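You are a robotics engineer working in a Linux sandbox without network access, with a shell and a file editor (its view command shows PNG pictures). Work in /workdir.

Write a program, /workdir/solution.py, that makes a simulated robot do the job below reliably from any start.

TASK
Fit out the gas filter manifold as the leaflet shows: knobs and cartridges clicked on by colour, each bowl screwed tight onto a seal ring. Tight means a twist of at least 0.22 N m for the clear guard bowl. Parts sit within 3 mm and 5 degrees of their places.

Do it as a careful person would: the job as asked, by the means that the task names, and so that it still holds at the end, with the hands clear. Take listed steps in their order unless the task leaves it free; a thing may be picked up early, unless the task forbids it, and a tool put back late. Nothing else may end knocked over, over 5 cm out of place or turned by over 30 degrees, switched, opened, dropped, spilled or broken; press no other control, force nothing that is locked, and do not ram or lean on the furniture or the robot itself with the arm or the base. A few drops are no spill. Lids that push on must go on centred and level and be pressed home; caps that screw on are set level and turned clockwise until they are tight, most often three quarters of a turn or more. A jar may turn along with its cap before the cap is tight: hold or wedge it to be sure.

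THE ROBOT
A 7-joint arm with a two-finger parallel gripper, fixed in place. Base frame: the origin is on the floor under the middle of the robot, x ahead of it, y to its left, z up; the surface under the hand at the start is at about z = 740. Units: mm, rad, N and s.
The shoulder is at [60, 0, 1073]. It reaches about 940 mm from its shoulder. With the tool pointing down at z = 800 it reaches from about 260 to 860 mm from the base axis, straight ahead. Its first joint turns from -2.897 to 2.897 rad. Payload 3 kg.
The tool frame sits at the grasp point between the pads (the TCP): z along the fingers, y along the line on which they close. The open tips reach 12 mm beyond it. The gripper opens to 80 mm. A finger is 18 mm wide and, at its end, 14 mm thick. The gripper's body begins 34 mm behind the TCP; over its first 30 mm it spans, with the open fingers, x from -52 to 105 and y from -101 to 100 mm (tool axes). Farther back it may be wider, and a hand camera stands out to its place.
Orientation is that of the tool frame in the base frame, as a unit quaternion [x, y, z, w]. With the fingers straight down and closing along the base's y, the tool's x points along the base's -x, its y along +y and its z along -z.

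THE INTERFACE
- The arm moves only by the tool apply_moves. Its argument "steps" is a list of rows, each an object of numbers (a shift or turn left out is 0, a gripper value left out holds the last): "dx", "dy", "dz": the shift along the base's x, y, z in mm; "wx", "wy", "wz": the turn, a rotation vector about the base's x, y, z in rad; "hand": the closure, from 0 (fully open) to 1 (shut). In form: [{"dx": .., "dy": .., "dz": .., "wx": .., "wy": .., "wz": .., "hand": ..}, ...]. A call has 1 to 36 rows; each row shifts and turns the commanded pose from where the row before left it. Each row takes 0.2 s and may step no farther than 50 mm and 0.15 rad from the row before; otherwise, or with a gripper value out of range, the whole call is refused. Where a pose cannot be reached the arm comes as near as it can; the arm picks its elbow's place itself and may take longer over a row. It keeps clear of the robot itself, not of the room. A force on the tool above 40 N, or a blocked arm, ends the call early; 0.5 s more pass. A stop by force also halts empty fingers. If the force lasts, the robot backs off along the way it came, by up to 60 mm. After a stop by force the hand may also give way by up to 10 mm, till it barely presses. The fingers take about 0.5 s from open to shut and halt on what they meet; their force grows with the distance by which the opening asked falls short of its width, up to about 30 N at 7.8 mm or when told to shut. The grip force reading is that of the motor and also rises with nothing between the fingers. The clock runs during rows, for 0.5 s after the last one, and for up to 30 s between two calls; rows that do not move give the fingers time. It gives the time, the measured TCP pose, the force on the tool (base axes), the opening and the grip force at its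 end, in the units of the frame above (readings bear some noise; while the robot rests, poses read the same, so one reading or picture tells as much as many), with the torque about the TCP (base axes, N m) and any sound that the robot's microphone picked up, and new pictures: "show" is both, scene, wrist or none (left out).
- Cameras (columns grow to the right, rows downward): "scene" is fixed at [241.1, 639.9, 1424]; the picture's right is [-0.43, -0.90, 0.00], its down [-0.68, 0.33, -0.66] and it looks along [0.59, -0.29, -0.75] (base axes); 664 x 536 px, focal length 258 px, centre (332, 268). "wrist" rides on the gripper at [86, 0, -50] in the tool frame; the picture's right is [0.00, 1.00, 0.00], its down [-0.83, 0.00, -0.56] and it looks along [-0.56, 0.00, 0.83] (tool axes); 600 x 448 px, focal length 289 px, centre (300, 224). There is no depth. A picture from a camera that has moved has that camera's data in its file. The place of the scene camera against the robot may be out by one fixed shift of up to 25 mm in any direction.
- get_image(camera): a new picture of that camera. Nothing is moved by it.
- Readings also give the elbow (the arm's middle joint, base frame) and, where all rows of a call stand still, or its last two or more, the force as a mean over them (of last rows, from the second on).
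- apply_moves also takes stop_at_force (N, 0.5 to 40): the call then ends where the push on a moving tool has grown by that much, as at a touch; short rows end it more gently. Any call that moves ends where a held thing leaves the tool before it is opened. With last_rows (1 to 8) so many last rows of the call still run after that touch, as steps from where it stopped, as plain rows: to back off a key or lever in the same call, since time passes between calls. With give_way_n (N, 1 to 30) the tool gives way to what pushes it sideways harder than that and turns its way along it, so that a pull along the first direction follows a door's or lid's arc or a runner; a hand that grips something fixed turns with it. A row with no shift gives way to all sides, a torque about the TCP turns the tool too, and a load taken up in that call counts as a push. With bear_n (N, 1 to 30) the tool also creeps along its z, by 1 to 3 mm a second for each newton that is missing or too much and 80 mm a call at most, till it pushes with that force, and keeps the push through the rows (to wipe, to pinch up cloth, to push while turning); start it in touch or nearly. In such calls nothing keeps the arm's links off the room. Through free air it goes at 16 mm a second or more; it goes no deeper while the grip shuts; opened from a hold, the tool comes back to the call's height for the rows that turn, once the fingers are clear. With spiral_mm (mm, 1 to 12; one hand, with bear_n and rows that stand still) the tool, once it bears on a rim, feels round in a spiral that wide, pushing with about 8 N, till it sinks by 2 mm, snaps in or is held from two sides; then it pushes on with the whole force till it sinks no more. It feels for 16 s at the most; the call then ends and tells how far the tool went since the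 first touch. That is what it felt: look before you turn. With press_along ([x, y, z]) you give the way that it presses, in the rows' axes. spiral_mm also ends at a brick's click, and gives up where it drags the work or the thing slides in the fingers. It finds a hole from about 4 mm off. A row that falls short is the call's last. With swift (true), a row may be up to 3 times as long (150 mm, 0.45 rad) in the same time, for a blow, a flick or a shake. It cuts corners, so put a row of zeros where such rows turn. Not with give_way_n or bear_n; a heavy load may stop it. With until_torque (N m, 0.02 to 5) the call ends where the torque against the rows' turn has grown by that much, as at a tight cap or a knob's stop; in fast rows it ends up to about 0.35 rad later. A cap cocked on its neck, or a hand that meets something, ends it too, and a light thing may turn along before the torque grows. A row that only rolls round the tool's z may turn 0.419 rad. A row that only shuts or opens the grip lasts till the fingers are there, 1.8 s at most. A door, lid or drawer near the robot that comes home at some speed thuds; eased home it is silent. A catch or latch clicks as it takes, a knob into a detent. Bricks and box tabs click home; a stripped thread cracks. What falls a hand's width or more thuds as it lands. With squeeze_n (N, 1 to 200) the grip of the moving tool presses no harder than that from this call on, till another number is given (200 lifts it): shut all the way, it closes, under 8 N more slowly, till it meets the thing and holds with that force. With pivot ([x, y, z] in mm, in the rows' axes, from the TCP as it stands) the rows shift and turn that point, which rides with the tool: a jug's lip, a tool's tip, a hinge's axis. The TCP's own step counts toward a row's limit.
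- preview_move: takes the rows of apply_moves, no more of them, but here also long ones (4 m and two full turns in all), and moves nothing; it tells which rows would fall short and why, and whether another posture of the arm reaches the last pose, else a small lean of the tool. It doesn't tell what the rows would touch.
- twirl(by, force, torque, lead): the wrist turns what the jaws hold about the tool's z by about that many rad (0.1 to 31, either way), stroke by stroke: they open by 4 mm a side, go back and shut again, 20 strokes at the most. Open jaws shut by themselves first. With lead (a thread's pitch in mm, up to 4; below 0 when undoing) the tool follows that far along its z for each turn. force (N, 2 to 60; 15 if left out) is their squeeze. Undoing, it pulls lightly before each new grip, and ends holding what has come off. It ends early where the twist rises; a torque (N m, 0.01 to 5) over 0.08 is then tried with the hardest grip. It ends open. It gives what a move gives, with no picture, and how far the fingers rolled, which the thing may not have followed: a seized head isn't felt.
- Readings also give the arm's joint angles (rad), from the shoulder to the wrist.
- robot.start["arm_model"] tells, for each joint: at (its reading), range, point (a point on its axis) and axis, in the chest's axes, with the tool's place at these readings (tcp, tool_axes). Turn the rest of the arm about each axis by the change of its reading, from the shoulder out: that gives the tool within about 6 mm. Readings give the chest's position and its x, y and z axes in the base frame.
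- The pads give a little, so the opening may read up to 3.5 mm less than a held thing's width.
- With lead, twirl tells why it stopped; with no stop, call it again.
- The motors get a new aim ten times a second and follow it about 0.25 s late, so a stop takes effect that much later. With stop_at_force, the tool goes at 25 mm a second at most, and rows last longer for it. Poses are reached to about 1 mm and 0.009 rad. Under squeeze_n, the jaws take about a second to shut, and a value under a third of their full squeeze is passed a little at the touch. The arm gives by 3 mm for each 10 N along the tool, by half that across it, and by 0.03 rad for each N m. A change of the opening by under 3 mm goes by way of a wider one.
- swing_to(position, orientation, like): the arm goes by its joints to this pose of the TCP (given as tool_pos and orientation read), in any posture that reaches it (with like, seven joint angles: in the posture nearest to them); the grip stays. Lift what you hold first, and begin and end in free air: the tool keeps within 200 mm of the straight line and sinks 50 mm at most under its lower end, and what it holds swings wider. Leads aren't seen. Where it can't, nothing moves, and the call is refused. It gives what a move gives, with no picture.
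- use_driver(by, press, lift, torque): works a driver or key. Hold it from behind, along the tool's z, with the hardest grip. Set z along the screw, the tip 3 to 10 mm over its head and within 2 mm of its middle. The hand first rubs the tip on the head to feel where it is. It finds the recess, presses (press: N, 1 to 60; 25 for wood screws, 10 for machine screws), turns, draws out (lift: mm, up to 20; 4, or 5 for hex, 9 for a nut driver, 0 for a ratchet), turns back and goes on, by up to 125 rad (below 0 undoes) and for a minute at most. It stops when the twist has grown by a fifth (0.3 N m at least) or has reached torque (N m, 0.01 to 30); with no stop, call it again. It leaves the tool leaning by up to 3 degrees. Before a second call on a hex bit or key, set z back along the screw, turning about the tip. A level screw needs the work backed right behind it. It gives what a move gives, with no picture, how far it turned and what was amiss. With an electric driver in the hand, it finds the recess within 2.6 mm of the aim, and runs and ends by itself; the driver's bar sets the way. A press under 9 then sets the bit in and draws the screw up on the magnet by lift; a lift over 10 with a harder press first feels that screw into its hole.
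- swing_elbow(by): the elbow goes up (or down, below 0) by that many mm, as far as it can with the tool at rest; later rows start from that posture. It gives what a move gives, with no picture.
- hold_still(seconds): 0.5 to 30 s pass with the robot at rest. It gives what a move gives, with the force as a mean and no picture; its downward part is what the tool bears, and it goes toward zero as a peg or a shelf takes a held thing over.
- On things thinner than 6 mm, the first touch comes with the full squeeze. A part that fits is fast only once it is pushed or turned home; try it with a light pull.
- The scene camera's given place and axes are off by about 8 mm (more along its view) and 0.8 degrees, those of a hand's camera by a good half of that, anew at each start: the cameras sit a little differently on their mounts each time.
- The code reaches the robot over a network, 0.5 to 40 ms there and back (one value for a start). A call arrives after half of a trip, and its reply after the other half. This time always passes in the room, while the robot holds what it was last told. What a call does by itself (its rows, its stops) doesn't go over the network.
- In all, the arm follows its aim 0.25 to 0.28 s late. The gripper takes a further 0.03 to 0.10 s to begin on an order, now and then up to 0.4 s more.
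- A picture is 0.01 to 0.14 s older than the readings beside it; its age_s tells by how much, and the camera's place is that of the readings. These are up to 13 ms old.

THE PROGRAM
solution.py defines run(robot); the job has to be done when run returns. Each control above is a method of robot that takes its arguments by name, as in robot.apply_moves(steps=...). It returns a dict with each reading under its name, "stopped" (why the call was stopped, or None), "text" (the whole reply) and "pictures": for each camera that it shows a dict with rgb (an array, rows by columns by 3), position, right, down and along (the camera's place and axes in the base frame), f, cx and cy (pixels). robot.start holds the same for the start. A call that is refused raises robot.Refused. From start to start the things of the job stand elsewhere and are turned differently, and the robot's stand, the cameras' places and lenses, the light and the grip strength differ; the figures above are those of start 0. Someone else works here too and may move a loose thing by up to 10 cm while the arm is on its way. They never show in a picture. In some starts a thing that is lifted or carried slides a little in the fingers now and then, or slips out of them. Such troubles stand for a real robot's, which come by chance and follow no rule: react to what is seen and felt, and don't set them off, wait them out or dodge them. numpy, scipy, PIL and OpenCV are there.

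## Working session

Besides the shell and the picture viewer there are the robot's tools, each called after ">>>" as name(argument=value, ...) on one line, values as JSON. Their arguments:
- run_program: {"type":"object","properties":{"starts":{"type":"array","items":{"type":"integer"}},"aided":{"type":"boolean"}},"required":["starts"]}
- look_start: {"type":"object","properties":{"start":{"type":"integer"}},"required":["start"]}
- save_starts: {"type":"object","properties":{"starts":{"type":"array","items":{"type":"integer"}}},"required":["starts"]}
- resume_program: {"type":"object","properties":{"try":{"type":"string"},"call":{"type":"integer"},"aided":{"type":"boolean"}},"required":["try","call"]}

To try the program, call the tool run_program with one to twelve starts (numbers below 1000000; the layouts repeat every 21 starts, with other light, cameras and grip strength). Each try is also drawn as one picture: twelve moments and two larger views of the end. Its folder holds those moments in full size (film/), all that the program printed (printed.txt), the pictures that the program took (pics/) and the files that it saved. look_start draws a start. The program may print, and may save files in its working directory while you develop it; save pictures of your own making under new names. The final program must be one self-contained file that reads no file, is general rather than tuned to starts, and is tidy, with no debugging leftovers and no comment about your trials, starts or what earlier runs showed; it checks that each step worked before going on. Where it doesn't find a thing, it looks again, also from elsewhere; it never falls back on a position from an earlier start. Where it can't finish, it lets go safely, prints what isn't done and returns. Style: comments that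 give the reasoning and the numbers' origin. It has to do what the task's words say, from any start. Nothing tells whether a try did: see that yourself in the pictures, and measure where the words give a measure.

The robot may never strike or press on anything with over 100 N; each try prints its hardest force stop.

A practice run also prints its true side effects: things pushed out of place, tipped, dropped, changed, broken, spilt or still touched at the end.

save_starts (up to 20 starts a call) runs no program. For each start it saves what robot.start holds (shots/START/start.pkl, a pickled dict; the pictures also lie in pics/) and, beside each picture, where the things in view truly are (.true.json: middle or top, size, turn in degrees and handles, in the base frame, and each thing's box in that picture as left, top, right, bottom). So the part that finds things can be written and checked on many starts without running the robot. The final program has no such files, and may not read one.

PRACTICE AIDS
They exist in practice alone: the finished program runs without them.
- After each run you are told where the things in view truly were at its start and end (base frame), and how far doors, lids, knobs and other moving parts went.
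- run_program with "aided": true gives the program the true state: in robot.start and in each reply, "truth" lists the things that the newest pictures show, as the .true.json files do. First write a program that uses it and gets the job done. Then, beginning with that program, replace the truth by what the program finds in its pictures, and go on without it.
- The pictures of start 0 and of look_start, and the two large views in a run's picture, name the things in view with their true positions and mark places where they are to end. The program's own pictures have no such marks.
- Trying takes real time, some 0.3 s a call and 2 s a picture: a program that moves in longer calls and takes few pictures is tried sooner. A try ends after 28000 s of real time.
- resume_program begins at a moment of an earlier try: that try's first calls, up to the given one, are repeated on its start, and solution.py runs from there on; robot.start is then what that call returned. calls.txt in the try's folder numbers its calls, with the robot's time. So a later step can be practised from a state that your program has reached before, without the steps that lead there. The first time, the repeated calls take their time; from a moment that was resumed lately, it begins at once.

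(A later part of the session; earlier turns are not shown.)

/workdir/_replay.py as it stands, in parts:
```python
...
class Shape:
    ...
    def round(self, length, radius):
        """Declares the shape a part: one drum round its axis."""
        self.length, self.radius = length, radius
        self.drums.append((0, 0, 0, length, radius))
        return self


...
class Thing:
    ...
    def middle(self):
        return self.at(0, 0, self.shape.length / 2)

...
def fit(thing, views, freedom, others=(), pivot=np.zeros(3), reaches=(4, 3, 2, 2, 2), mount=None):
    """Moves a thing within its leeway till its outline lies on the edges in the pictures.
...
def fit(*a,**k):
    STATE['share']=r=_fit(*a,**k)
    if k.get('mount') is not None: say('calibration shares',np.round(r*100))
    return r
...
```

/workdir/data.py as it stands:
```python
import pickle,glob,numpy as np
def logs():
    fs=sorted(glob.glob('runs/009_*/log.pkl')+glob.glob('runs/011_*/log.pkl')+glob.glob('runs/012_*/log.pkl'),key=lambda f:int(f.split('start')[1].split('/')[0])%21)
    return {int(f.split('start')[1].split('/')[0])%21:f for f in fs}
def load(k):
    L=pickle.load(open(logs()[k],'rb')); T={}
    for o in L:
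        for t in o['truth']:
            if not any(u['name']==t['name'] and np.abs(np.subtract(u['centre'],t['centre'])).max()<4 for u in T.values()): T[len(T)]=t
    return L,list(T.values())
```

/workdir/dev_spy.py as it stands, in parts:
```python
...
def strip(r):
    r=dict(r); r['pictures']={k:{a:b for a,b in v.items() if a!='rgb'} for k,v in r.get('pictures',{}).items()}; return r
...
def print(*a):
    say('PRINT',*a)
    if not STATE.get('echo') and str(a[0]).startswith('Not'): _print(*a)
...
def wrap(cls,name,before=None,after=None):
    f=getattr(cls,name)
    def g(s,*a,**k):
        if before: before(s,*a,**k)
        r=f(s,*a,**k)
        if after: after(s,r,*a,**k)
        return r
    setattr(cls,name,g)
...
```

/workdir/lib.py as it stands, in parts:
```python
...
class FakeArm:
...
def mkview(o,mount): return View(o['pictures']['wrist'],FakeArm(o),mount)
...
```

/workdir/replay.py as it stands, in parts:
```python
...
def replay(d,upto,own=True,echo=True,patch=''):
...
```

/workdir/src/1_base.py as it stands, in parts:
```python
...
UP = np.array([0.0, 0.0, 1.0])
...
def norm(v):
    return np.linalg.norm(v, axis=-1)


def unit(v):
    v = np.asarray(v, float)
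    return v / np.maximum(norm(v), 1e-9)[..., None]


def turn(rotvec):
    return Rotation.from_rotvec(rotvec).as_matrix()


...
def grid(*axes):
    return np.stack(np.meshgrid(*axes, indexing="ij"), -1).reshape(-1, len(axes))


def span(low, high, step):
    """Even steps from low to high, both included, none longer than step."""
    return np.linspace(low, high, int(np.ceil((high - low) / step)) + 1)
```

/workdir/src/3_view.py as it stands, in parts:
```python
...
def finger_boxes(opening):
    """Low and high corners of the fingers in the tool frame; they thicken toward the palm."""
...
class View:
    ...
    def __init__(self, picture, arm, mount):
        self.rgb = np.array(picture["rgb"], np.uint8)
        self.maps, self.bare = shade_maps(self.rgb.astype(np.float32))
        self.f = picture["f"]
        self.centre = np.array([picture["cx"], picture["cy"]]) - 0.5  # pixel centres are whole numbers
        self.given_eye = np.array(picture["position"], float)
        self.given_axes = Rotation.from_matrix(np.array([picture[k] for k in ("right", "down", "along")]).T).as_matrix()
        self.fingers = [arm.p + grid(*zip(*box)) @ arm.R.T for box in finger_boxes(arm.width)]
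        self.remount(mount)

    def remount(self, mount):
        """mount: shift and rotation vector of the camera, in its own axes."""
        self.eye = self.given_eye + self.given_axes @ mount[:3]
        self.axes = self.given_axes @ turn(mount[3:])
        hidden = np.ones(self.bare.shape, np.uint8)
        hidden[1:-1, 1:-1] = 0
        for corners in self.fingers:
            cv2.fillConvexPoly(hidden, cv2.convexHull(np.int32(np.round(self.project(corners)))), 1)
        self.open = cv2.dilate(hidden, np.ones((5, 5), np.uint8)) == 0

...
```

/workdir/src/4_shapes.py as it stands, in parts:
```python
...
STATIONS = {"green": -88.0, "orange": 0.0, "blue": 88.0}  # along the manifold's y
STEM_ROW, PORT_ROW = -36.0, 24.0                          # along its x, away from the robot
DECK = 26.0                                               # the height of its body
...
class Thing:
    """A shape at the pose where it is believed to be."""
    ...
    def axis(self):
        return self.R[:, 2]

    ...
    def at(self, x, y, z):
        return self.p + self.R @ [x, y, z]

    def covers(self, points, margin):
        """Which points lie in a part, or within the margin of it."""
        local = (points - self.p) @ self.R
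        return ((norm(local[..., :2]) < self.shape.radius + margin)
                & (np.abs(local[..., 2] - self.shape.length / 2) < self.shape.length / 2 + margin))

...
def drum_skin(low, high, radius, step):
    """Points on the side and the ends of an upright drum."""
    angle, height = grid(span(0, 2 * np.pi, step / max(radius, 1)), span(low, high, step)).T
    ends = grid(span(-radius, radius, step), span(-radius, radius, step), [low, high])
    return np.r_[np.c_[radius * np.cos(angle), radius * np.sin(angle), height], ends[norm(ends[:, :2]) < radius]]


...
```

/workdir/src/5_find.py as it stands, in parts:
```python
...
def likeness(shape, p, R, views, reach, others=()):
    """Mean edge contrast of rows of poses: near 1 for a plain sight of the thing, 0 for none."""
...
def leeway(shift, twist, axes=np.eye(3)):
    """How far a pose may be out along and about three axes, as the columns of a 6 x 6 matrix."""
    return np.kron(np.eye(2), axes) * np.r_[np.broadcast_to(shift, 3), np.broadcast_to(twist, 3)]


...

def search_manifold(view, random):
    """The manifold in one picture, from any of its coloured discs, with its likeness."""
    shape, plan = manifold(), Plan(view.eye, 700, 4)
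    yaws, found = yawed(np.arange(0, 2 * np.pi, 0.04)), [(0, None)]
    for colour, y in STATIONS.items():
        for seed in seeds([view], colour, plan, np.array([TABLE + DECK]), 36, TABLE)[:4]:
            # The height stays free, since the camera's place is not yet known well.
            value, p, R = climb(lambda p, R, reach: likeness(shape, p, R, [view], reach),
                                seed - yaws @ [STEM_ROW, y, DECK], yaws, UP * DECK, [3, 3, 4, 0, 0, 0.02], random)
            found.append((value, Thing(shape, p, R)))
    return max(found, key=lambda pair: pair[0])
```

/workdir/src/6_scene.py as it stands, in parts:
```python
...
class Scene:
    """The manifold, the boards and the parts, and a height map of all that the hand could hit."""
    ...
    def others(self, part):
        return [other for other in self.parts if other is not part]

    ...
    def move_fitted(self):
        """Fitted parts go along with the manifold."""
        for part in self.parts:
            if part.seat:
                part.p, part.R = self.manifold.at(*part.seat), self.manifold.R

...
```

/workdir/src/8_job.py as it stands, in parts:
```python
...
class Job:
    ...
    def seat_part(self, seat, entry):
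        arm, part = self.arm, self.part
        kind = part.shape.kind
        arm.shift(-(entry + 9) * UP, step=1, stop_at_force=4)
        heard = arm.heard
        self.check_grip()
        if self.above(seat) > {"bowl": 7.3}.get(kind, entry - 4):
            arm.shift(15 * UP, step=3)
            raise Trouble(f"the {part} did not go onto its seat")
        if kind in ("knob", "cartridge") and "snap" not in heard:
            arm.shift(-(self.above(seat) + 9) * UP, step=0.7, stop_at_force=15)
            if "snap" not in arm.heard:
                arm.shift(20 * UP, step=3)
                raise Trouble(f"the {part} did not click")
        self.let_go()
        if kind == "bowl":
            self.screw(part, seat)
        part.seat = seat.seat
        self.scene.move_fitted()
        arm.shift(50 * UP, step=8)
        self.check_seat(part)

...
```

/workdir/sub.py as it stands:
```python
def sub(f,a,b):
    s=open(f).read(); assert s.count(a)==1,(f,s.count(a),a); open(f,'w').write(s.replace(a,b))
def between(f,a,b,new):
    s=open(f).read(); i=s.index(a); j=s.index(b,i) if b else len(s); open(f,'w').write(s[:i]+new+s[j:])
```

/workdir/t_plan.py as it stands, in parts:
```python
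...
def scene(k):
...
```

>>> resume_program(try="006_start2", call=42, aided=true)

```text
start 2: the program ran to its end; ended at 151 s after 68 calls; force stops 0; side effects: none; picture: runs/017_start2/film.png
truly, at the start (base frame, mm): black seal ring middle [482.0, 544.0, 760.0], turned -90.0 degrees; black seal ring middle [482.0, 470.0, 760.0], turned -90.0 degrees; black seal ring middle [482.0, 396.0, 760.0], turned -90.0 degrees; blue valve knob middle [440.0, -143.0, 758.0], turned 92.0 degrees; blue oil cartridge middle [644.0, -194.0, 787.0], turned -88.0 degrees; clear guard bowl middle [631.0, 533.0, 799.0], turned 157.0 degrees; orange valve knob middle [433.0, -88.0, 758.0], turned -143.0 degrees; orange water cartridge middle [635.0, -240.0, 787.0], turned -116.0 degrees; clear guard bowl middle [655.0, 434.0, 799.0], turned -24.0 degrees; green valve knob middle [504.0, -320.0, 748.0], turned 167.0 degrees; green oxygen cartridge middle [641.0, -85.0, 787.0], turned -102.0 degrees; clear guard bowl middle [566.0, 396.0, 809.0], turned -90.0 degrees; filter manifold middle [560.0, 160.0, 764.0], turned -90.0 degrees; cartridge board middle [465.0, -141.0, 749.0], turned -98.0 degrees
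truly, at the end (base frame, mm): black seal ring middle [482.0, 544.0, 760.0], turned -90.0 degrees; black seal ring middle [482.0, 470.0, 760.0], turned -90.0 degrees; black seal ring middle [585.0, 160.0, 768.0], turned -89.0 degrees; blue valve knob middle [441.0, -137.0, 758.0], turned 92.0 degrees; clear guard bowl middle [631.0, 533.0, 799.0], turned 157.0 degrees; orange valve knob middle [433.0, -81.0, 758.0], turned -143.0 degrees; clear guard bowl middle [655.0, 434.0, 799.0], turned -24.0 degrees; green valve knob middle [504.0, -320.0, 748.0], turned 167.0 degrees; green oxygen cartridge middle [641.0, -85.0, 787.0], turned -102.0 degrees; clear guard bowl middle [566.0, 396.0, 809.0], turned -90.0 degrees; filter manifold middle [560.0, 160.0, 764.0], turned -90.0 degrees; bowl board middle [520.0, 470.0, 751.0], turned -90.0 degrees; cartridge board middle [465.0, -141.0, 749.0], turned -98.0 degrees; gas filter leaflet middle [855.0, -77.0, 873.0], turned -88.0 degrees; white laundry tub middle [960.0, 330.0, 777.0], turned -90.0 degrees; teal t-shirt middle [958.0, 341.0, 794.0]
```

```bash
cd /workdir; cat $(ls -td runs/* | head -1)/out.txt
```

```text
[ 1.3  0.2 -0.4] -> [  1.    0.2 -11.9] F [-1.8 -3.2  1. ]  -> [  1.    0.3 -14.7] True
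    ring-tcp [ 1.  -0.3 -7.3] tilt 2 z [768.0, 774.0] man [560.0, 160.0] -90.0 w 42.0
[-2.7 -0.4  0.1] -> [ -0.9   0.  -10. ] F [ 0.1 -2.3  5. ]  -> [ -0.4   0.1 -11.1] True
    ring-tcp [ 1.4 -0.1 -7.9] tilt 16 z [766.0, 782.0] man [560.0, 160.0] -90.0 w 42.0
[-0.3  1.3  0.1] -> [  0.4   0.5 -12.5] F [-1.1 -3.5  0.4]  -> [  0.3   0.5 -14.7] True
    ring-tcp [ 0.7 -0.5 -7.3] tilt 7 z [766.0, 775.0] man [560.0, 160.0] -90.0 w 42.0
[ 1.  -1.2 -0.4] -> [  1.   -0.3 -12.9] F [-3.5 -0.2  2.3]  -> [  1.    0.  -14.8] True
    ring-tcp [ 1.   0.  -7.2] tilt 1 z [768.0, 773.0] man [560.0, 160.0] -90.0 w 42.0
[-0.7 -2.1  0.3] -> [  0.5  -0.6 -11.6] F [-0.3  0.   0. ]  -> [  0.4  -0.7 -14.5] True
    ring-tcp [ 0.6 -0.3 -7.5] tilt 2 z [767.0, 774.0] man [560.0, 160.0] -90.0 w 42.0
[ 1.6  0.  -0.7] -> [  1.1   0.3 -12.7] F [-4.3 -1.9  2.3]  -> [  1.2   0.2 -14.7] True
    ring-tcp [ 0.8 -0.2 -7.3] tilt 6 z [766.0, 775.0] man [560.0, 160.0] -90.0 w 42.0
[-1.4  1.2 -0.6] -> [  0.4   0.8 -13.5] F [ 2.4 -3.3  0.6]  -> [  0.4   0.8 -14.5] True
    ring-tcp [ 0.6  0.2 -7.5] tilt 1 z [768.0, 773.0] man [560.0, 160.0] -90.0 w 42.0
[-3.1 -0.1 -0.9] -> [  0.    0.4 -11.4] F [ 2.1 -3.5  1.7]  -> [  0.    0.3 -14.4] True
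    ring-tcp [ 1.  -0.3 -7.6] tilt 7 z [765.0, 776.0] man [560.0, 160.0] -90.0 w 42.0
ring-tcp [  3.   -0.6 -51.6] tilt 0 z [766.0, 770.0] man [560.0, 160.0] -90.0 w 56.1
```

```bash
cd /workdir && grep -h "^    " runs/006_start2/printed.txt | sort | uniq -c | grep "58[3-6]\.\|52[3-5]\." ; cat > t_row.py <<'E'
from replay import *
import collections
for d in ['runs/015_start10','runs/015_start5','runs/015_start2']:
    L=pickle.load(open(d+'/log.pkl','rb')); acc=collections.defaultdict(set)
    for n,k,r in L:
        if isinstance(r,dict) and r.get('pictures') and 'truth' in r:
            m=[t for t in r['truth'] if 'manifold' in t['name']]
            if not m: continue
            m=m[0]; a=np.radians(m['yaw']+90); M=np.array([[np.cos(a),-np.sin(a),0],[np.sin(a),np.cos(a),0],[0,0,1]])
            for t in r['truth']:
                v=(np.array(t['centre'])-m['centre'])@M
                if abs(v[0])<50 and abs(v[1])<100 and (('cartr' in t['name'] and v[2]<63) or ('knob' in t['name'] and v[2]<18) or ('bowl' in t['name'] and v[2]<66)): acc[t['name']].add(tuple(np.round(v,1).tolist()))
    print(d,dict(acc))
E
python3 t_row.py
```

```text
      1     black seal ring [585.0, 160.0, 768.0] 0 -90.0 [766.0, 770.0]
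      1     clear guard bowl [585.0, 160.0, 832.0] 0 -58.0 [772.0, 891.0]
      1     clear guard bowl [585.0, 160.0, 835.0] 0 -90.0 [776.0, 895.0]
      1     clear guard bowl [586.0, 160.0, 829.0] 0 -101.0 [770.0, 889.0]
runs/015_start10 {'orange valve knob': {(-36.1, -0.7, 17.0), (-35.4, -0.0, 17.0)}, 'blue valve knob': {(-34.6, 88.4, 17.0), (-35.4, 87.7, 17.0)}, 'green valve knob': {(-36.1, -88.4, 17.0), (-35.4, -87.7, 17.0)}, 'blue oil cartridge': {(25.5, 87.7, 62.0), (26.2, 88.4, 62.0), (25.5, 87.7, 61.0)}, 'green oxygen cartridge': {(24.7, -88.4, 62.0)}, 'orange water cartridge': {(25.5, 0.0, 62.0), (24.7, -0.7, 62.0)}, 'clear guard bowl': {(25.5, 87.7, 65.0), (25.5, 0.0, 65.0), (24.7, -0.7, 65.0), (24.7, -88.4, 65.0)}}
runs/015_start5 {'orange valve knob': {(-36.1, -0.7, 17.0), (-35.4, -0.0, 17.0)}, 'blue valve knob': {(-36.1, 88.4, 17.0), (-35.4, 87.7, 17.0)}, 'green valve knob': {(-36.1, -88.4, 17.0)}}
runs/015_start2 {'orange valve knob': {(-36.0, 0.0, 17.0)}, 'blue valve knob': {(-36.0, 88.0, 17.0)}, 'green valve knob': {(-36.0, -88.0, 17.0)}}
```

```bash
cd /workdir && cat > t_slide.py <<'E'
import sys,re,glob,numpy as np
for d in sys.argv[1:]:
    first=None; n=0; out=[]
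    for l in open(d+'/notes.txt'):
        if 'PICK' in l: first=None; pk=l[14:].strip()[:60]; n+=1
        m=re.search(r'held (.*?) w (\S+) .* err \[(.*?)\] tilt (\S+) / (\S+)',l)
        if m:
            e=np.array(eval(m[3])); t=float(m[5])-float(m[4])
            if first is None: first=e,t
            if np.abs(e-first[0]).max()>2 or abs(t)>3.5: out.append(f'   {l[:13]} {pk} first {first[0]} now {e} tilt {m[4]}/{m[5]}')
        if 'PRINT' in l and 'did not go' not in l or 'left the tool' in l or 'thud' in l: out.append('   '+l.strip()[:150])
    print(d,n,'picks'); print('\n'.join(out[:12]))
E
python3 t_slide.py runs/015_* runs/013_start16
```

```text
runs/015_start10 18 picks
   [  96    159] PICK bowl [87.0, 172.0, 22.0] slant -120 [-26.0, 0.0, -9.0]  first [-0.3  0.3  0.5] now [-0.5  1.2  4.7] tilt 89.90/91
   [  99    163] PICK bowl [87.0, 172.0, 22.0] slant -120 [-26.0, 0.0, -9.0]  first [-0.3  0.3  0.5] now [-0.5  0.3  4.1] tilt 89.90/91
   [ 147    231] heard thud
   [ 147    231] stop apply_moves stopped in row 10: the held thing left the tool; the commanded pose is [-0.2, 0.3, -1.3] z 878.30
   [ 147    231] PRINT Trying again: the arm was stopped on its way (stopped in row 10: the held thing left the tool; the commanded pose is now the measu
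   [ 160    246] PRINT Trying again: the green knob is not in the fingers.
   [ 189    298] stop apply_moves stopped in row 8: the held thing left the tool; the commanded pose is  [-3.3, 2.7, -0.7] z 858.10
   [ 189    298] PRINT Trying again: the arm was stopped on its way (stopped in row 8: the held thing left the tool; the commanded pose is now the measur
   [ 206    318] PRINT Trying again: the blue knob is not in the fingers.
   [ 395    568] PICK ring [-99.0, 297.0, 20.0] slant 0 [0.0, 0.0, 13.2] R721 first [-0.1  0.5 -1.9] now [-0.1  0.5 -1.9] tilt 0.10/5
   [ 400    573] PICK ring [-99.0, 297.0, 20.0] slant 0 [0.0, 0.0, 13.2] R721 first [-0.1  0.5 -1.9] now [ 0.5  0.6 -2.3] tilt 0.30/5
   [ 403    577] PICK ring [-99.0, 297.0, 20.0] slant 0 [0.0, 0.0, 13.2] R721 first [-0.1  0.5 -1.9] now [ 0.6  1.  -1.6] tilt 0.20/5
runs/015_start2 6 picks
   [ 373    506] PRINT Not done: not every ring is fitted.
runs/015_start5 6 picks
   [ 248    342] PICK ring [-103.0, 219.0, 20.0] slant 0 [0.0, 0.0, 13.2] R59 first [-0.4  0.5 -1.9] now [0.9 1.1 1. ] tilt 0.10/1
   [ 250    344] PICK ring [-103.0, 219.0, 20.0] slant 0 [0.0, 0.0, 13.2] R59 first [-0.4  0.5 -1.9] now [0.9 0.9 1.1] tilt 0.10/1
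   [ 260    355] PICK ring [-103.0, 219.0, 20.0] slant 0 [0.0, 0.0, 13.2] R59 first [-0.4  0.5 -1.9] now [0.2 0.6 0.7] tilt 0.40/5
   [ 262    358] PICK ring [-103.0, 219.0, 20.0] slant 0 [0.0, 0.0, 13.2] R59 first [-0.4  0.5 -1.9] now [0.2 0.  1.1] tilt 0.40/5
   [ 274    371] PICK ring [-103.0, 219.0, 20.0] slant 0 [0.0, 0.0, 13.2] R59 first [-0.4  0.5 -1.9] now [-0.   0.4  0.6] tilt 0.30/6
   [ 277    374] PICK ring [-103.0, 219.0, 20.0] slant 0 [0.0, 0.0, 13.2] R59 first [-0.4  0.5 -1.9] now [0.1 0.9 0.9] tilt 0.30/6
   [ 410    538] PRINT Not done: not every ring is fitted.
runs/013_start16 24 picks
   [ 122    186] stop apply_moves stopped in row 9: the held thing left the tool; the commanded pose is  [0.1, 1.3, 0.4] z 823.80
   [ 122    186] PRINT Trying again: the arm was stopped on its way (stopped in row 9: the held thing left the tool; the commanded pose is now the measur
   [ 136    203] PRINT Trying again: the green knob is not in the fingers.
   [ 174    258] PRINT Trying again: the hand was stopped (stopped in row 12: the force on the tool changed by as much as was asked; the commanded pose n
   [ 181    266] PRINT Trying again: the hand was stopped (stopped in row 13: the force on the tool changed by as much as was asked; the commanded pose n
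   [ 188    275] PRINT Trying again: the hand was stopped (stopped in row 12: the force on the tool changed by as much as was asked; the commanded pose n
   [ 195    283] PRINT Trying again: the hand was stopped (stopped in row 12: the force on the tool changed by as much as was asked; the commanded pose n
   [ 202    291] PRINT Trying again: the hand was stopped (stopped in row 12: the force on the tool changed by as much as was asked; the commanded pose n
   [ 209    299] PRINT Trying again: the hand was stopped (stopped in row 12: the force on the tool changed by as much as was asked; the commanded pose n
   [ 216    307] PRINT Trying again: the hand was stopped (stopped in row 13: the force on the tool changed by as much as was asked; the commanded pose n
   [ 223    315] PRINT Trying again: the hand was stopped (stopped in row 13: the force on the tool changed by as much as was asked; the commanded pose n
   [ 230    324] PRINT Trying again: the hand was stopped (stopped in row 13: the force on the tool changed by as much as was asked; the commanded pose n
```

```bash
cd /workdir && cat > t_moved.py <<'E'
import pickle,sys,numpy as np
# things that appear at a new place without having been near the hand
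for d in sys.argv[1:]:
    try: L=pickle.load(open(d+'/log.pkl','rb'))
    except Exception: continue
    seen={}; grips=[]; out=[]
    for i,e in enumerate(L):
        r=e[-1] if isinstance(e,tuple) else e
        if not isinstance(r,dict) or 'tool_pos' not in r: continue
        if r['gripper_width']<50: grips.append(np.array(r['tool_pos']))
        if not r.get('pictures'): continue
        for t in r.get('truth',[]):
            c=np.array(t['centre']); S=seen.setdefault(t['name'],[])
            if all(np.linalg.norm(c-s)>6 for s in S):
                limit=3 if t['name'] in('black seal ring','clear guard bowl') else 1
                if len(S)>=limit and not any(np.linalg.norm(c-g)<75 for g in grips): out.append((i,r['t'],t['name'],c.tolist(),'from',min(S,key=lambda s:np.linalg.norm(c-s)).tolist()))
                S.append(c)
    if out: print(d,*out[:5],sep='\n   ')
E
python3 t_moved.py runs/009_* runs/01[1-5]_*; sed -n '/^\[ 13[0-9]/,/^\[ 20[6-9]/p' runs/015_start10/notes.txt | grep -v "like\|manifold" | cut -c1-150 | head -30
```

```text
runs/015_start5
   (147, 218.4, 'folded teal t-shirt', [755.0, 326.0, 371.0], 'from', [747.0, 314.0, 391.0])
[ 132    208] SEATED orange knob err [-0.5, 0.7, -0.5] tilt 0.00 / 0
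[ 132    208] PICK green knob [-91.0, -423.0, 18.0] slant 0 [0.0, 0.0, 15.0] R640 out0.0 sd0.0 roll0.4
[ 143    226]   held green knob w 23.70 [-0.7, -0.0, 15.0] err [-0.1, -0.3, -0.5] tilt 0.00 / 0
[ 144    227]  gripped w 23.70 grip [-0.7, -0.0, 15.0]
[ 144    227] GOAL seat [-36.0, -88.0, 40.0] 0
[ 147    231] heard thud
[ 147    231] stop apply_moves stopped in row 10: the held thing left the tool; the commanded pose is [-0.2, 0.3, -1.3] z 878.30
[ 147    231] PRINT Trying again: the arm was stopped on its way (stopped in row 10: the held thing left the tool; the commanded pose is now the measu
[ 148    232] HUNT [-33.0, -167.0, 132.0] ['green knob']
[ 160    246]  found green knob [-51.0, -316.0, 18.0] True err [1.0, 0.7, 0.5] tilt 0.00 / 0 missing 0
[ 160    246] PRINT Trying again: the green knob is not in the fingers.
[ 160    246] HUNT [-117.0, -355.0, 14.0] ['blue knob']
[ 164    256] swing
[ 175    268]  found blue knob [-117.0, -354.0, 14.0] False err [-0.9, 0.2, -0.1] tilt 31.20 / 31 missing 0
[ 175    268] PICK blue knob [-117.0, -354.0, 14.0] slant -30 [-6.0, 0.0, 16.9] R587 out0.0 sd0.0 roll0.4
[ 185    292]   held blue knob w 23.80 [-6.2, -0.0, 17.3] err [0.4, 0.0, 0.0] tilt 31.00 / 31
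[ 186    293]  gripped w 23.80 grip [-6.2, -0.0, 17.3]
[ 186    293] GOAL stand [-166.0, 110.0, 8.0] 0
[ 189    298] stop apply_moves stopped in row 8: the held thing left the tool; the commanded pose is  [-3.3, 2.7, -0.7] z 858.10
[ 189    298] PRINT Trying again: the arm was stopped on its way (stopped in row 8: the held thing left the tool; the commanded pose is now the measur
[ 190    299] HUNT [-92.0, -120.0, 108.0] ['blue knob']
[ 204    316] swing
[ 206    318]  found blue knob [-89.0, -284.0, 18.0] True err [1.0, 1.4, 0.5] tilt 0.00 / 0 missing 0
```

```bash
cd /workdir && cat > mk_samples.py <<'E'
# dev: replays runs with their own code and saves the state at every look
from replay import *
PATCH='''
SAMPLES=[]
def _t(q): return (q.shape.kind,q.shape.colour,q.p.copy(),q.R.copy(),q.standing,q.seat)
def _keep(j,r):
    if j.scene is None or len(j.scene.parts)<11: return
    import inspect
    rep=dict(j.arm.reply); pic=dict(rep['pictures']['wrist']); rep['pictures']={'wrist':pic}
    SAMPLES.append(dict(n=STATE['n'],reply=rep,mount=j.mount.copy(),caller=inspect.stack()[2].function,manifold=_t(j.scene.manifold),parts=[_t(q) for q in j.scene.parts],
        held=j.scene.parts.index(j.part) if j.part else None,grip=_t(j.grip) if j.part else None))
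wrap(Job,'look',after=_keep)
'''
for d in sys.argv[1:]:
    ns=replay(d,10**6,echo=False,patch=PATCH)
    S=[s for s in ns['SAMPLES'] if s['caller'] in('put','pick','check_seat','screw')]
    pickle.dump(S,open('v/samples_'+os.path.basename(d)+'.pkl','wb')); print(d,len(ns['SAMPLES']),len(S))
E
(python3 mk_samples.py runs/015_start10 & python3 mk_samples.py runs/015_start2 runs/015_start5; wait); python3 - <<'E'
import pickle
L=pickle.load(open('/workdir/runs/015_start10/log.pkl','rb'))
print(L[670][2]['text']); print(L[669][2]['text'][-300:])
E
cat lib.py | head -20
```

```text
runs/015_start10 147 91
runs/015_start2 57 45
runs/015_start5 61 49
t: 1008.6
tool_pos: [504.1, 534.1, 880.5]
orientation: [0.862, -0.506, -0.002, 0.0]
contact_force: [-0.4, 0.2, -0.4]
mean force: [-0.02, -0.18, 0.16]
ft_torque: [0.02, 0.02, 0.0]
gripper_width: 60.7
gripper_force: 0.0
joint angles: [0.518, 0.716, 0.433, 1.595, -0.351, 0.908, -1.005]
elbow: [271.8, 159.3, 1263.1]
chest position: [-0.1, 0.1, 1073.0]
chest axes: [[1.0, 0.0, 0.0], [0.0, 1.0, 0.0], [0.0, 0.0, 1.0]]
fingers rolled: 6.772
strokes: 5
stopped: the twist at the wrist rose to the torque asked for
19]
ft_torque: [-0.01, 0.0, 0.01]
gripper_width: 61.1
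gripper_force: 0.1
joint angles: [1.019, 0.67, -0.171, 1.602, 0.145, 0.883, 2.058]
elbow: [208.7, 212.0, 1268.7]
chest position: [-0.1, 0.1, 1073.0]
chest axes: [[1.0, 0.0, 0.0], [0.0, 1.0, 0.0], [0.0, 0.0, 1.0]]
fingers rolled: 12.008
strokes: 5
# dev: loads src into one namespace
import glob
exec(compile(''.join(open(f).read() for f in sorted(glob.glob('/workdir/src/[0-9]*.py'))),'/workdir/_all.py','exec'))
open('/workdir/_all.py','w').write(''.join(open(f).read() for f in sorted(glob.glob('/workdir/src/[0-9]*.py'))))
from data import logs,load
from sheet import sheet
import time,sys,pickle
np.set_printoptions(precision=2,suppress=True,linewidth=200)
class FakeArm:
    def __init__(s,o): s.p=np.array(o['tool_pos'],float); s.R=Rotation.from_quat(o['orientation']).as_matrix(); s.width=o['gripper_width']
def mkview(o,mount): return View(o['pictures']['wrist'],FakeArm(o),mount)
def overlay(view,things,zoom=1,centre=None,half=None):
    im=view.rgb.copy(); im[~view.open]=im[~view.open]//2+np.uint8([60,0,60])
    x0=y0=0
    if centre is not None:
        c=view.project(centre); x0=int(np.clip(c[0]-half,0,600-2*half)); y0=int(np.clip(c[1]-half,0,448-2*half)); im=im[y0:y0+2*half,x0:x0+2*half]
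    im=cv2.resize(im,None,fx=zoom,fy=zoom,interpolation=cv2.INTER_CUBIC)
    for t in things:
        P,N,S=t.shape.outline(t.p[None],t.R[None],view.eye)
        for u in view.project(P[0][S[0]]):
```

```bash
cd /workdir && python3 - <<'E'
from sub import *
sub('src/4_shapes.py','-36.0, 24.0 ','-36.0, 25.0 ')
# the held part is masked like the fingers
sub('src/3_view.py','''        self.fingers = [arm.p + grid(*zip(*box)) @ arm.R.T for box in finger_boxes(arm.width)]
        self.remount(mount)
''','''        self.in_front = [arm.p + grid(*zip(*box)) @ arm.R.T for box in finger_boxes(arm.width)]
        self.remount(mount)
''')
sub('src/3_view.py','''        """mount: shift and rotation vector of the camera, in its own axes."""
''','''        """Places the camera, and masks what is in front. mount: its shift and rotation vector, in its own axes."""
''')
sub('src/3_view.py','for corners in self.fingers:','for corners in self.in_front:')
sub('src/4_shapes.py','''    def covers(self, points, margin):''','''    def skin(self, step):
        return self.p + drum_skin(0, self.shape.length, self.shape.radius, step) @ self.R.T

    def covers(self, points, margin):''')
sub('src/5_find.py','''def search_manifold(view, random):''','''def search_held(part, view, tcp, pads):
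    """Where a part is that may have slid down between the pads, or swung about them; None if it is unchanged."""
    pivot = part.at(0, 0, np.clip((tcp - part.p) @ part.axis, 0, part.shape.length))
    slide, angle = grid(span(-3, 24, 0.5), span(-0.36, 0.36, 0.03)).T
    turns = turn(np.outer(angle, pads))
    p = pivot + turns @ (part.p - pivot) + np.outer(slide, unit(pads * pads[2] - UP))
    score = likeness(part.shape, p, turns @ part.R, [view], 1.5)
    score -= 0.004 * (np.abs(slide) + np.abs(angle) * max(part.shape.length, 50))
    best = score.argmax()
    # One picture gives the pose to about 1.5 mm.
    if score[best] < max(0.35, score[(np.abs(slide) < 1.2) & (np.abs(angle) < 0.02)].max() + 0.05):
        return None
    return p[best], turns[best] @ part.R


def search_manifold(view, random):''')
E
cat > t_held.py <<'E'
from lib import *
def thing(t):
    k,c,p,R,st,seat=t
    q=Thing({'knob':knob,'cartridge':cartridge}[k](c) if c else {'bowl':bowl,'ring':ring,'manifold':manifold}[k](),p.copy(),R.copy()); q.standing,q.seat=st,seat; return q
def samples(*names):
    for n in names or ('015_start10','015_start2','015_start5'):
        for s in pickle.load(open(f'v/samples_{n}.pkl','rb')): s['run']=n; yield s
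def true_of(s,q):
    mid=q.middle if q.shape.kind!='manifold' else q.at(0,0,24)
    return min((t for t in s['reply']['truth'] if t['name'].endswith(q.shape.kind)),key=lambda t:norm(mid-t['centre']))
if __name__=='__main__':
  import collections
  acc=collections.defaultdict(list)
  for s in samples():
    if s['held'] is None: continue
    v=mkview(s['reply'],s['mount']); a=FakeArm(s['reply']); row=[]
    for up in (0,2.5,5,9):
        q=thing(s['parts'][s['held']]); t=true_of(s,q); q.p=q.p+up*UP
        r=search_held(q,v,a.p,a.R[:,1])
        if r: q.p,q.R=r
        e=q.middle-t['centre']; dt=np.degrees(np.arccos(np.clip(q.axis[2],-1,1)))-t['tilt']; row.append((e[2],norm(e[:2]),dt,r is not None))
        acc[q.shape.kind,up].append(row[-1])
    if max(abs(r[0]) for r in row)>2.6 or max(abs(r[2]) for r in row)>6: print(s['run'],s['n'],q,s['caller'],t['tilt'],np.round(row,1).tolist())
  for k,v in sorted(acc.items()): v=np.array(v); print(k,len(v),'z',v[:,0].mean().round(1),v[:,0].std().round(1),'xy max',v[:,1].max().round(1),'tilt max',np.abs(v[:,2]).max().round(1),'changed',v[:,3].mean().round(2))
E
python3 t_held.py
```

```text
015_start10 88 bowl pick 91 [[-2.5, 0.4, -3.2, 1.0], [3.0, 0.4, 0.1, 0.0], [-2.8, 1.8, -3.2, 1.0], [9.5, 0.4, 0.1, 0.0]]
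015_start10 96 bowl put 91 [[-3.8, 1.3, -1.1, 1.0], [-3.8, 1.3, -1.1, 1.0], [-3.8, 1.3, -1.1, 1.0], [-3.8, 1.3, -1.1, 1.0]]
015_start10 222 blue knob put 0 [[0.7, 2.0, 6.7, 1.0], [0.6, 1.8, 6.7, 1.0], [0.6, 1.5, 6.7, 1.0], [1.1, 1.0, 5.0, 1.0]]
015_start10 225 blue knob put 0 [[0.8, 1.5, 8.4, 1.0], [0.8, 1.3, 8.4, 1.0], [1.2, 0.8, 6.7, 1.0], [1.2, 0.3, 6.7, 1.0]]
015_start10 273 green knob put 0 [[-0.3, 1.2, 0.5, 0.0], [0.2, 2.2, 6.6, 1.0], [0.7, 1.7, 4.9, 1.0], [0.7, 1.3, 4.9, 1.0]]
015_start10 488 blue cartridge put 0 [[0.4, 0.7, 0.1, 0.0], [2.9, 0.7, 0.1, 0.0], [-0.1, 0.4, 1.8, 1.0], [-0.1, 0.3, 1.8, 1.0]]
015_start10 515 blue cartridge put 1 [[0.3, 1.1, -0.6, 0.0], [2.8, 1.1, -0.6, 0.0], [0.3, 0.1, 1.1, 1.0], [-0.2, 0.2, 1.1, 1.0]]
015_start10 536 green cartridge pick 0 [[-0.4, 0.3, 0.0, 0.0], [-2.9, 1.1, 1.7, 1.0], [-2.9, 1.0, 1.7, 1.0], [-2.9, 0.9, 1.7, 1.0]]
015_start10 543 green cartridge put 1 [[0.1, 0.4, -0.4, 0.0], [2.6, 0.4, -0.4, 0.0], [-2.4, 0.9, 0.2, 1.0], [-2.4, 0.8, 0.2, 1.0]]
015_start10 551 green cartridge put 1 [[0.5, 0.9, -0.9, 0.0], [3.0, 0.9, -0.9, 0.0], [-1.4, 1.1, 2.5, 1.0], [-1.5, 0.2, 0.8, 1.0]]
015_start10 565 green cartridge put 0 [[0.1, 0.6, 0.3, 0.0], [2.6, 0.6, 0.3, 0.0], [-1.9, 0.7, 1.5, 1.0], [-1.9, 1.3, 3.2, 1.0]]
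015_start10 567 green cartridge put 0 [[0.1, 0.8, 0.3, 0.0], [2.6, 0.8, 0.3, 0.0], [-1.4, 0.5, 1.5, 1.0], [1.1, 0.8, 0.3, 1.0]]
015_start10 581 green cartridge put 1 [[0.4, 0.4, -0.9, 0.0], [2.9, 0.4, -0.9, 0.0], [-1.6, 0.9, 0.8, 1.0], [1.4, 0.4, -0.9, 1.0]]
015_start10 605 orange cartridge put 1 [[-0.4, 0.6, 0.5, 1.0], [2.6, 0.8, -0.6, 0.0], [-0.4, 0.4, 0.5, 1.0], [-0.4, 0.3, 0.5, 1.0]]
015_start10 608 orange cartridge put 1 [[0.2, 0.3, -0.6, 0.0], [2.7, 0.3, -0.6, 0.0], [-1.3, 0.8, 0.5, 1.0], [-0.3, 0.7, 0.5, 1.0]]
015_start10 660 bowl put 0 [[0.5, 1.2, 0.2, 0.0], [3.0, 1.2, 0.2, 0.0], [2.0, 1.2, 0.2, 1.0], [2.0, 1.2, 0.2, 1.0]]
015_start10 746 bowl put 1 [[0.4, 2.3, 0.8, 1.0], [2.9, 0.8, -0.9, 0.0], [0.4, 2.2, 0.8, 1.0], [0.9, 2.1, 0.8, 1.0]]
015_start10 765 bowl put 0 [[0.2, 0.8, 0.2, 0.0], [2.7, 0.8, 0.2, 0.0], [2.2, 0.8, 0.2, 1.0], [2.7, 0.8, 0.2, 1.0]]
015_start2 125 green knob put 1 [[2.4, 0.3, 0.9, 1.0], [2.9, 0.3, -0.7, 0.0], [2.4, 0.3, 0.9, 1.0], [2.9, 0.4, 2.6, 1.0]]
015_start2 149 ring pick 2 [[-4.7, 0.4, 6.9, 1.0], [-4.7, 0.4, 6.9, 1.0], [-4.7, 0.4, 6.9, 1.0], [-4.7, 0.4, 6.9, 1.0]]
015_start2 190 ring put 1 [[-1.1, 0.8, -0.5, 0.0], [-2.6, 0.8, -0.5, 1.0], [-2.6, 0.9, -0.5, 1.0], [-2.6, 0.9, -0.5, 1.0]]
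015_start5 75 orange knob put 0 [[0.4, 0.8, 0.3, 0.0], [2.9, 0.8, 0.3, 0.0], [1.9, 0.8, 0.3, 1.0], [1.9, 0.8, 0.3, 1.0]]
015_start5 87 orange knob put 0 [[0.7, 0.7, 0.2, 0.0], [3.2, 0.7, 0.2, 0.0], [2.2, 0.7, 0.2, 1.0], [2.2, 0.7, 0.2, 1.0]]
('bowl', 0) 18 z -0.5 1.0 xy max 2.3 tilt max 3.2 changed 0.28
('bowl', 2.5) 18 z 1.6 1.7 xy max 1.6 tilt max 2.9 changed 0.22
('bowl', 5) 18 z 0.1 1.7 xy max 2.7 tilt max 3.2 changed 1.0
('bowl', 9) 18 z 0.9 2.6 xy max 2.6 tilt max 2.9 changed 0.94
('cartridge', 0) 26 z -0.1 0.4 xy max 1.1 tilt max 1.1 changed 0.08
('cartridge', 2.5) 26 z 1.7 1.5 xy max 1.3 tilt max 1.7 changed 0.23
('cartridge', 5) 26 z -0.7 1.1 xy max 1.2 tilt max 2.5 changed 1.0
('cartridge', 9) 26 z -0.6 1.2 xy max 1.3 tilt max 3.2 changed 1.0
('knob', 0) 33 z -0.1 0.7 xy max 2.0 tilt max 8.4 changed 0.12
('knob', 2.5) 33 z 1.4 1.2 xy max 2.2 tilt max 8.4 changed 0.36
('knob', 5) 33 z 0.8 0.9 xy max 1.7 tilt max 6.7 changed 1.0
('knob', 9) 33 z 0.9 0.8 xy max 1.7 tilt max 6.7 changed 1.0
('ring', 0) 85 z -1.5 0.7 xy max 1.3 tilt max 6.9 changed 0.4
('ring', 2.5) 85 z -1.6 0.6 xy max 1.3 tilt max 6.9 changed 1.0
('ring', 5) 85 z -1.6 0.6 xy max 1.3 tilt max 6.9 changed 1.0
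('ring', 9) 85 z -1.6 0.6 xy max 1.3 tilt max 6.9 changed 1.0
```

```bash
cd /workdir && cat > t_seat.py <<'E'
from t_held import *
for s in samples():
    if s['caller']!='check_seat': continue
    v=mkview(s['reply'],s['mount']); a=FakeArm(s['reply'])
    M=thing(s['manifold']); S=Scene(M,None); S.parts=[thing(t) for t in s['parts']]
    for q in S.parts:
        if q.seat and q.seat[0]>0: q.seat=(25.0,*q.seat[1:])
    S.move_fitted(); sh=fit(M,[v],leeway([3,3,0],[0,0,.02]),S.parts,reaches=(3,2,2,2)); S.move_fitted()
    q=max((q for q in S.parts if q.seat),key=lambda q:q.middle[2]*0.01+q.shape.radius*.01-norm((q.p-a.p)[:2])/20)
    t=true_of(s,q); z=span(-4,14,0.5); others=[o for o in S.others(q) if o.seat!=q.seat and not (o.seat and o.seat[:2]==q.seat[:2])]
    sc=likeness(q.shape,q.p+np.outer(z,UP),np.tile(q.R,(len(z),1,1)),[v],1.5)
    l0=likeness(q.shape,q.p[None],q.R[None],[v],2.5,others)[0]; p0=q.middle.copy()
    f=fit(q,[v],leeway([.3,.3,4],[.15,.15,0] if q.shape.kind=='ring' else 0),others,UP*q.shape.length/2,(6,4,3,2,2))
    print(s['run'][4:],s['n'],q,'true dz',round(t['centre'][2]-p0[2],1),'tilt',t['tilt'],'| like',round(l0,2),'best z',z[sc.argmax()],round(sc.max(),2),'fit dz',round(q.middle[2]-p0[2],1),'tilt',round(np.degrees(np.arccos(min(1,q.axis[2]))),1),'share',f,'| man',sh,M.at(0,0,24)-true_of(s,M)['centre'])
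E
python3 t_seat.py
```

```text
start10 132 orange knob true dz 0.5 tilt 0 | like 0.63 best z -2.0 0.62 fit dz -0.3 tilt 0.0 share [0.44] | man [0.7] [-0.34  0.38  0.  ]
start10 232 blue knob true dz 0.5 tilt 0 | like 0.74 best z 0.0 0.74 fit dz 0.3 tilt 0.0 share [0.56] | man [0.63] [0.12 0.8  0.  ]
start10 286 green knob true dz 0.5 tilt 0 | like 0.74 best z 0.5 0.74 fit dz 0.0 tilt 0.0 share [0.56] | man [0.7] [-0.99  0.32  0.  ]
start10 381 ring true dz 6.0 tilt 16 | like 0.6 best z 6.0 0.82 fit dz 4.7 tilt 13.8 share [0.8] | man [0.69] [-0.66 -1.    0.  ]
start10 442 ring true dz 0.0 tilt 0 | like 0.64 best z 3.0 0.76 fit dz 0.3 tilt 2.4 share [0.61] | man [0.78] [-0.14 -0.35  0.  ]
start10 472 ring true dz 0.0 tilt 0 | like 0.63 best z -1.5 0.65 fit dz -0.3 tilt 1.5 share [0.5] | man [0.77] [0.39 0.16 0.  ]
start10 526 blue cartridge true dz 0.5 tilt 0 | like 0.7 best z -1.0 0.72 fit dz -1.6 tilt 0.0 share [0.78] | man [0.85] [0.56 0.12 0.  ]
start10 589 green cartridge true dz 0.5 tilt 0 | like 0.82 best z -1.5 0.8 fit dz -2.0 tilt 0.0 share [0.8] | man [0.77] [-0.5  -0.98  0.  ]
start10 644 orange cartridge true dz 0.5 tilt 0 | like 0.76 best z -0.5 0.76 fit dz -1.0 tilt 0.0 share [0.78] | man [0.79] [ 0.02 -0.21  0.  ]
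start10 672 bowl true dz -0.5 tilt 0 | like 0.59 best z 1.0 0.62 fit dz -2.4 tilt 0.0 share [0.52] | man [0.82] [-0.34  0.31  0.  ]
start10 713 bowl true dz -0.5 tilt 0 | like 0.5 best z -2.5 0.56 fit dz -2.5 tilt 0.0 share [0.41] | man [0.83] [0.33 0.1  0.  ]
start10 782 bowl true dz -0.5 tilt 0 | like 0.6 best z -2.5 0.63 fit dz -2.4 tilt 0.0 share [0.48] | man [0.73] [0.65 0.98 0.  ]
start2 78 orange knob true dz 0.5 tilt 0 | like 0.66 best z 2.0 0.65 fit dz 0.0 tilt 0.0 share [0.5] | man [0.73] [-0.07  0.47  0.  ]
start2 106 blue knob true dz 0.5 tilt 0 | like 0.71 best z 1.5 0.69 fit dz 0.1 tilt 0.0 share [0.47] | man [0.74] [-0.51  0.46  0.  ]
start2 135 green knob true dz 0.5 tilt 0 | like 0.72 best z 1.5 0.72 fit dz 0.0 tilt 0.0 share [0.53] | man [0.69] [-0.06  0.39  0.  ]
start2 169 ring true dz 6.0 tilt 15 | like 0.56 best z 6.0 1.0 fit dz 5.0 tilt 10.2 share [0.93] | man [0.69] [-0.21  0.28  0.  ]
start2 222 ring true dz 0.0 tilt 0 | like 0.59 best z 3.0 0.73 fit dz -0.9 tilt 1.9 share [0.55] | man [0.72] [-0.2   0.46  0.  ]
start5 99 orange knob true dz 0.5 tilt 0 | like 0.7 best z -0.5 0.7 fit dz -0.1 tilt 0.0 share [0.65] | man [0.74] [0.14 0.68 0.  ]
start5 135 blue knob true dz 0.5 tilt 0 | like 0.68 best z 2.0 0.69 fit dz 0.1 tilt 0.0 share [0.59] | man [0.72] [ 0.04 -0.13  0.  ]
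start5 162 green knob true dz 0.5 tilt 0 | like 0.72 best z 0.5 0.72 fit dz -0.0 tilt 0.0 share [0.71] | man [0.69] [0.49 1.07 0.  ]
start5 287 ring true dz 0.0 tilt 0 | like 0.58 best z 4.5 0.78 fit dz 0.4 tilt 3.6 share [0.52] | man [0.78] [-0.02  0.74  0.  ]
start5 377 ring true dz 0.0 tilt 0 | like 0.59 best z 3.5 0.71 fit dz 1.3 tilt 5.0 share [0.55] | man [0.77] [-0.29  0.21  0.  ]
```

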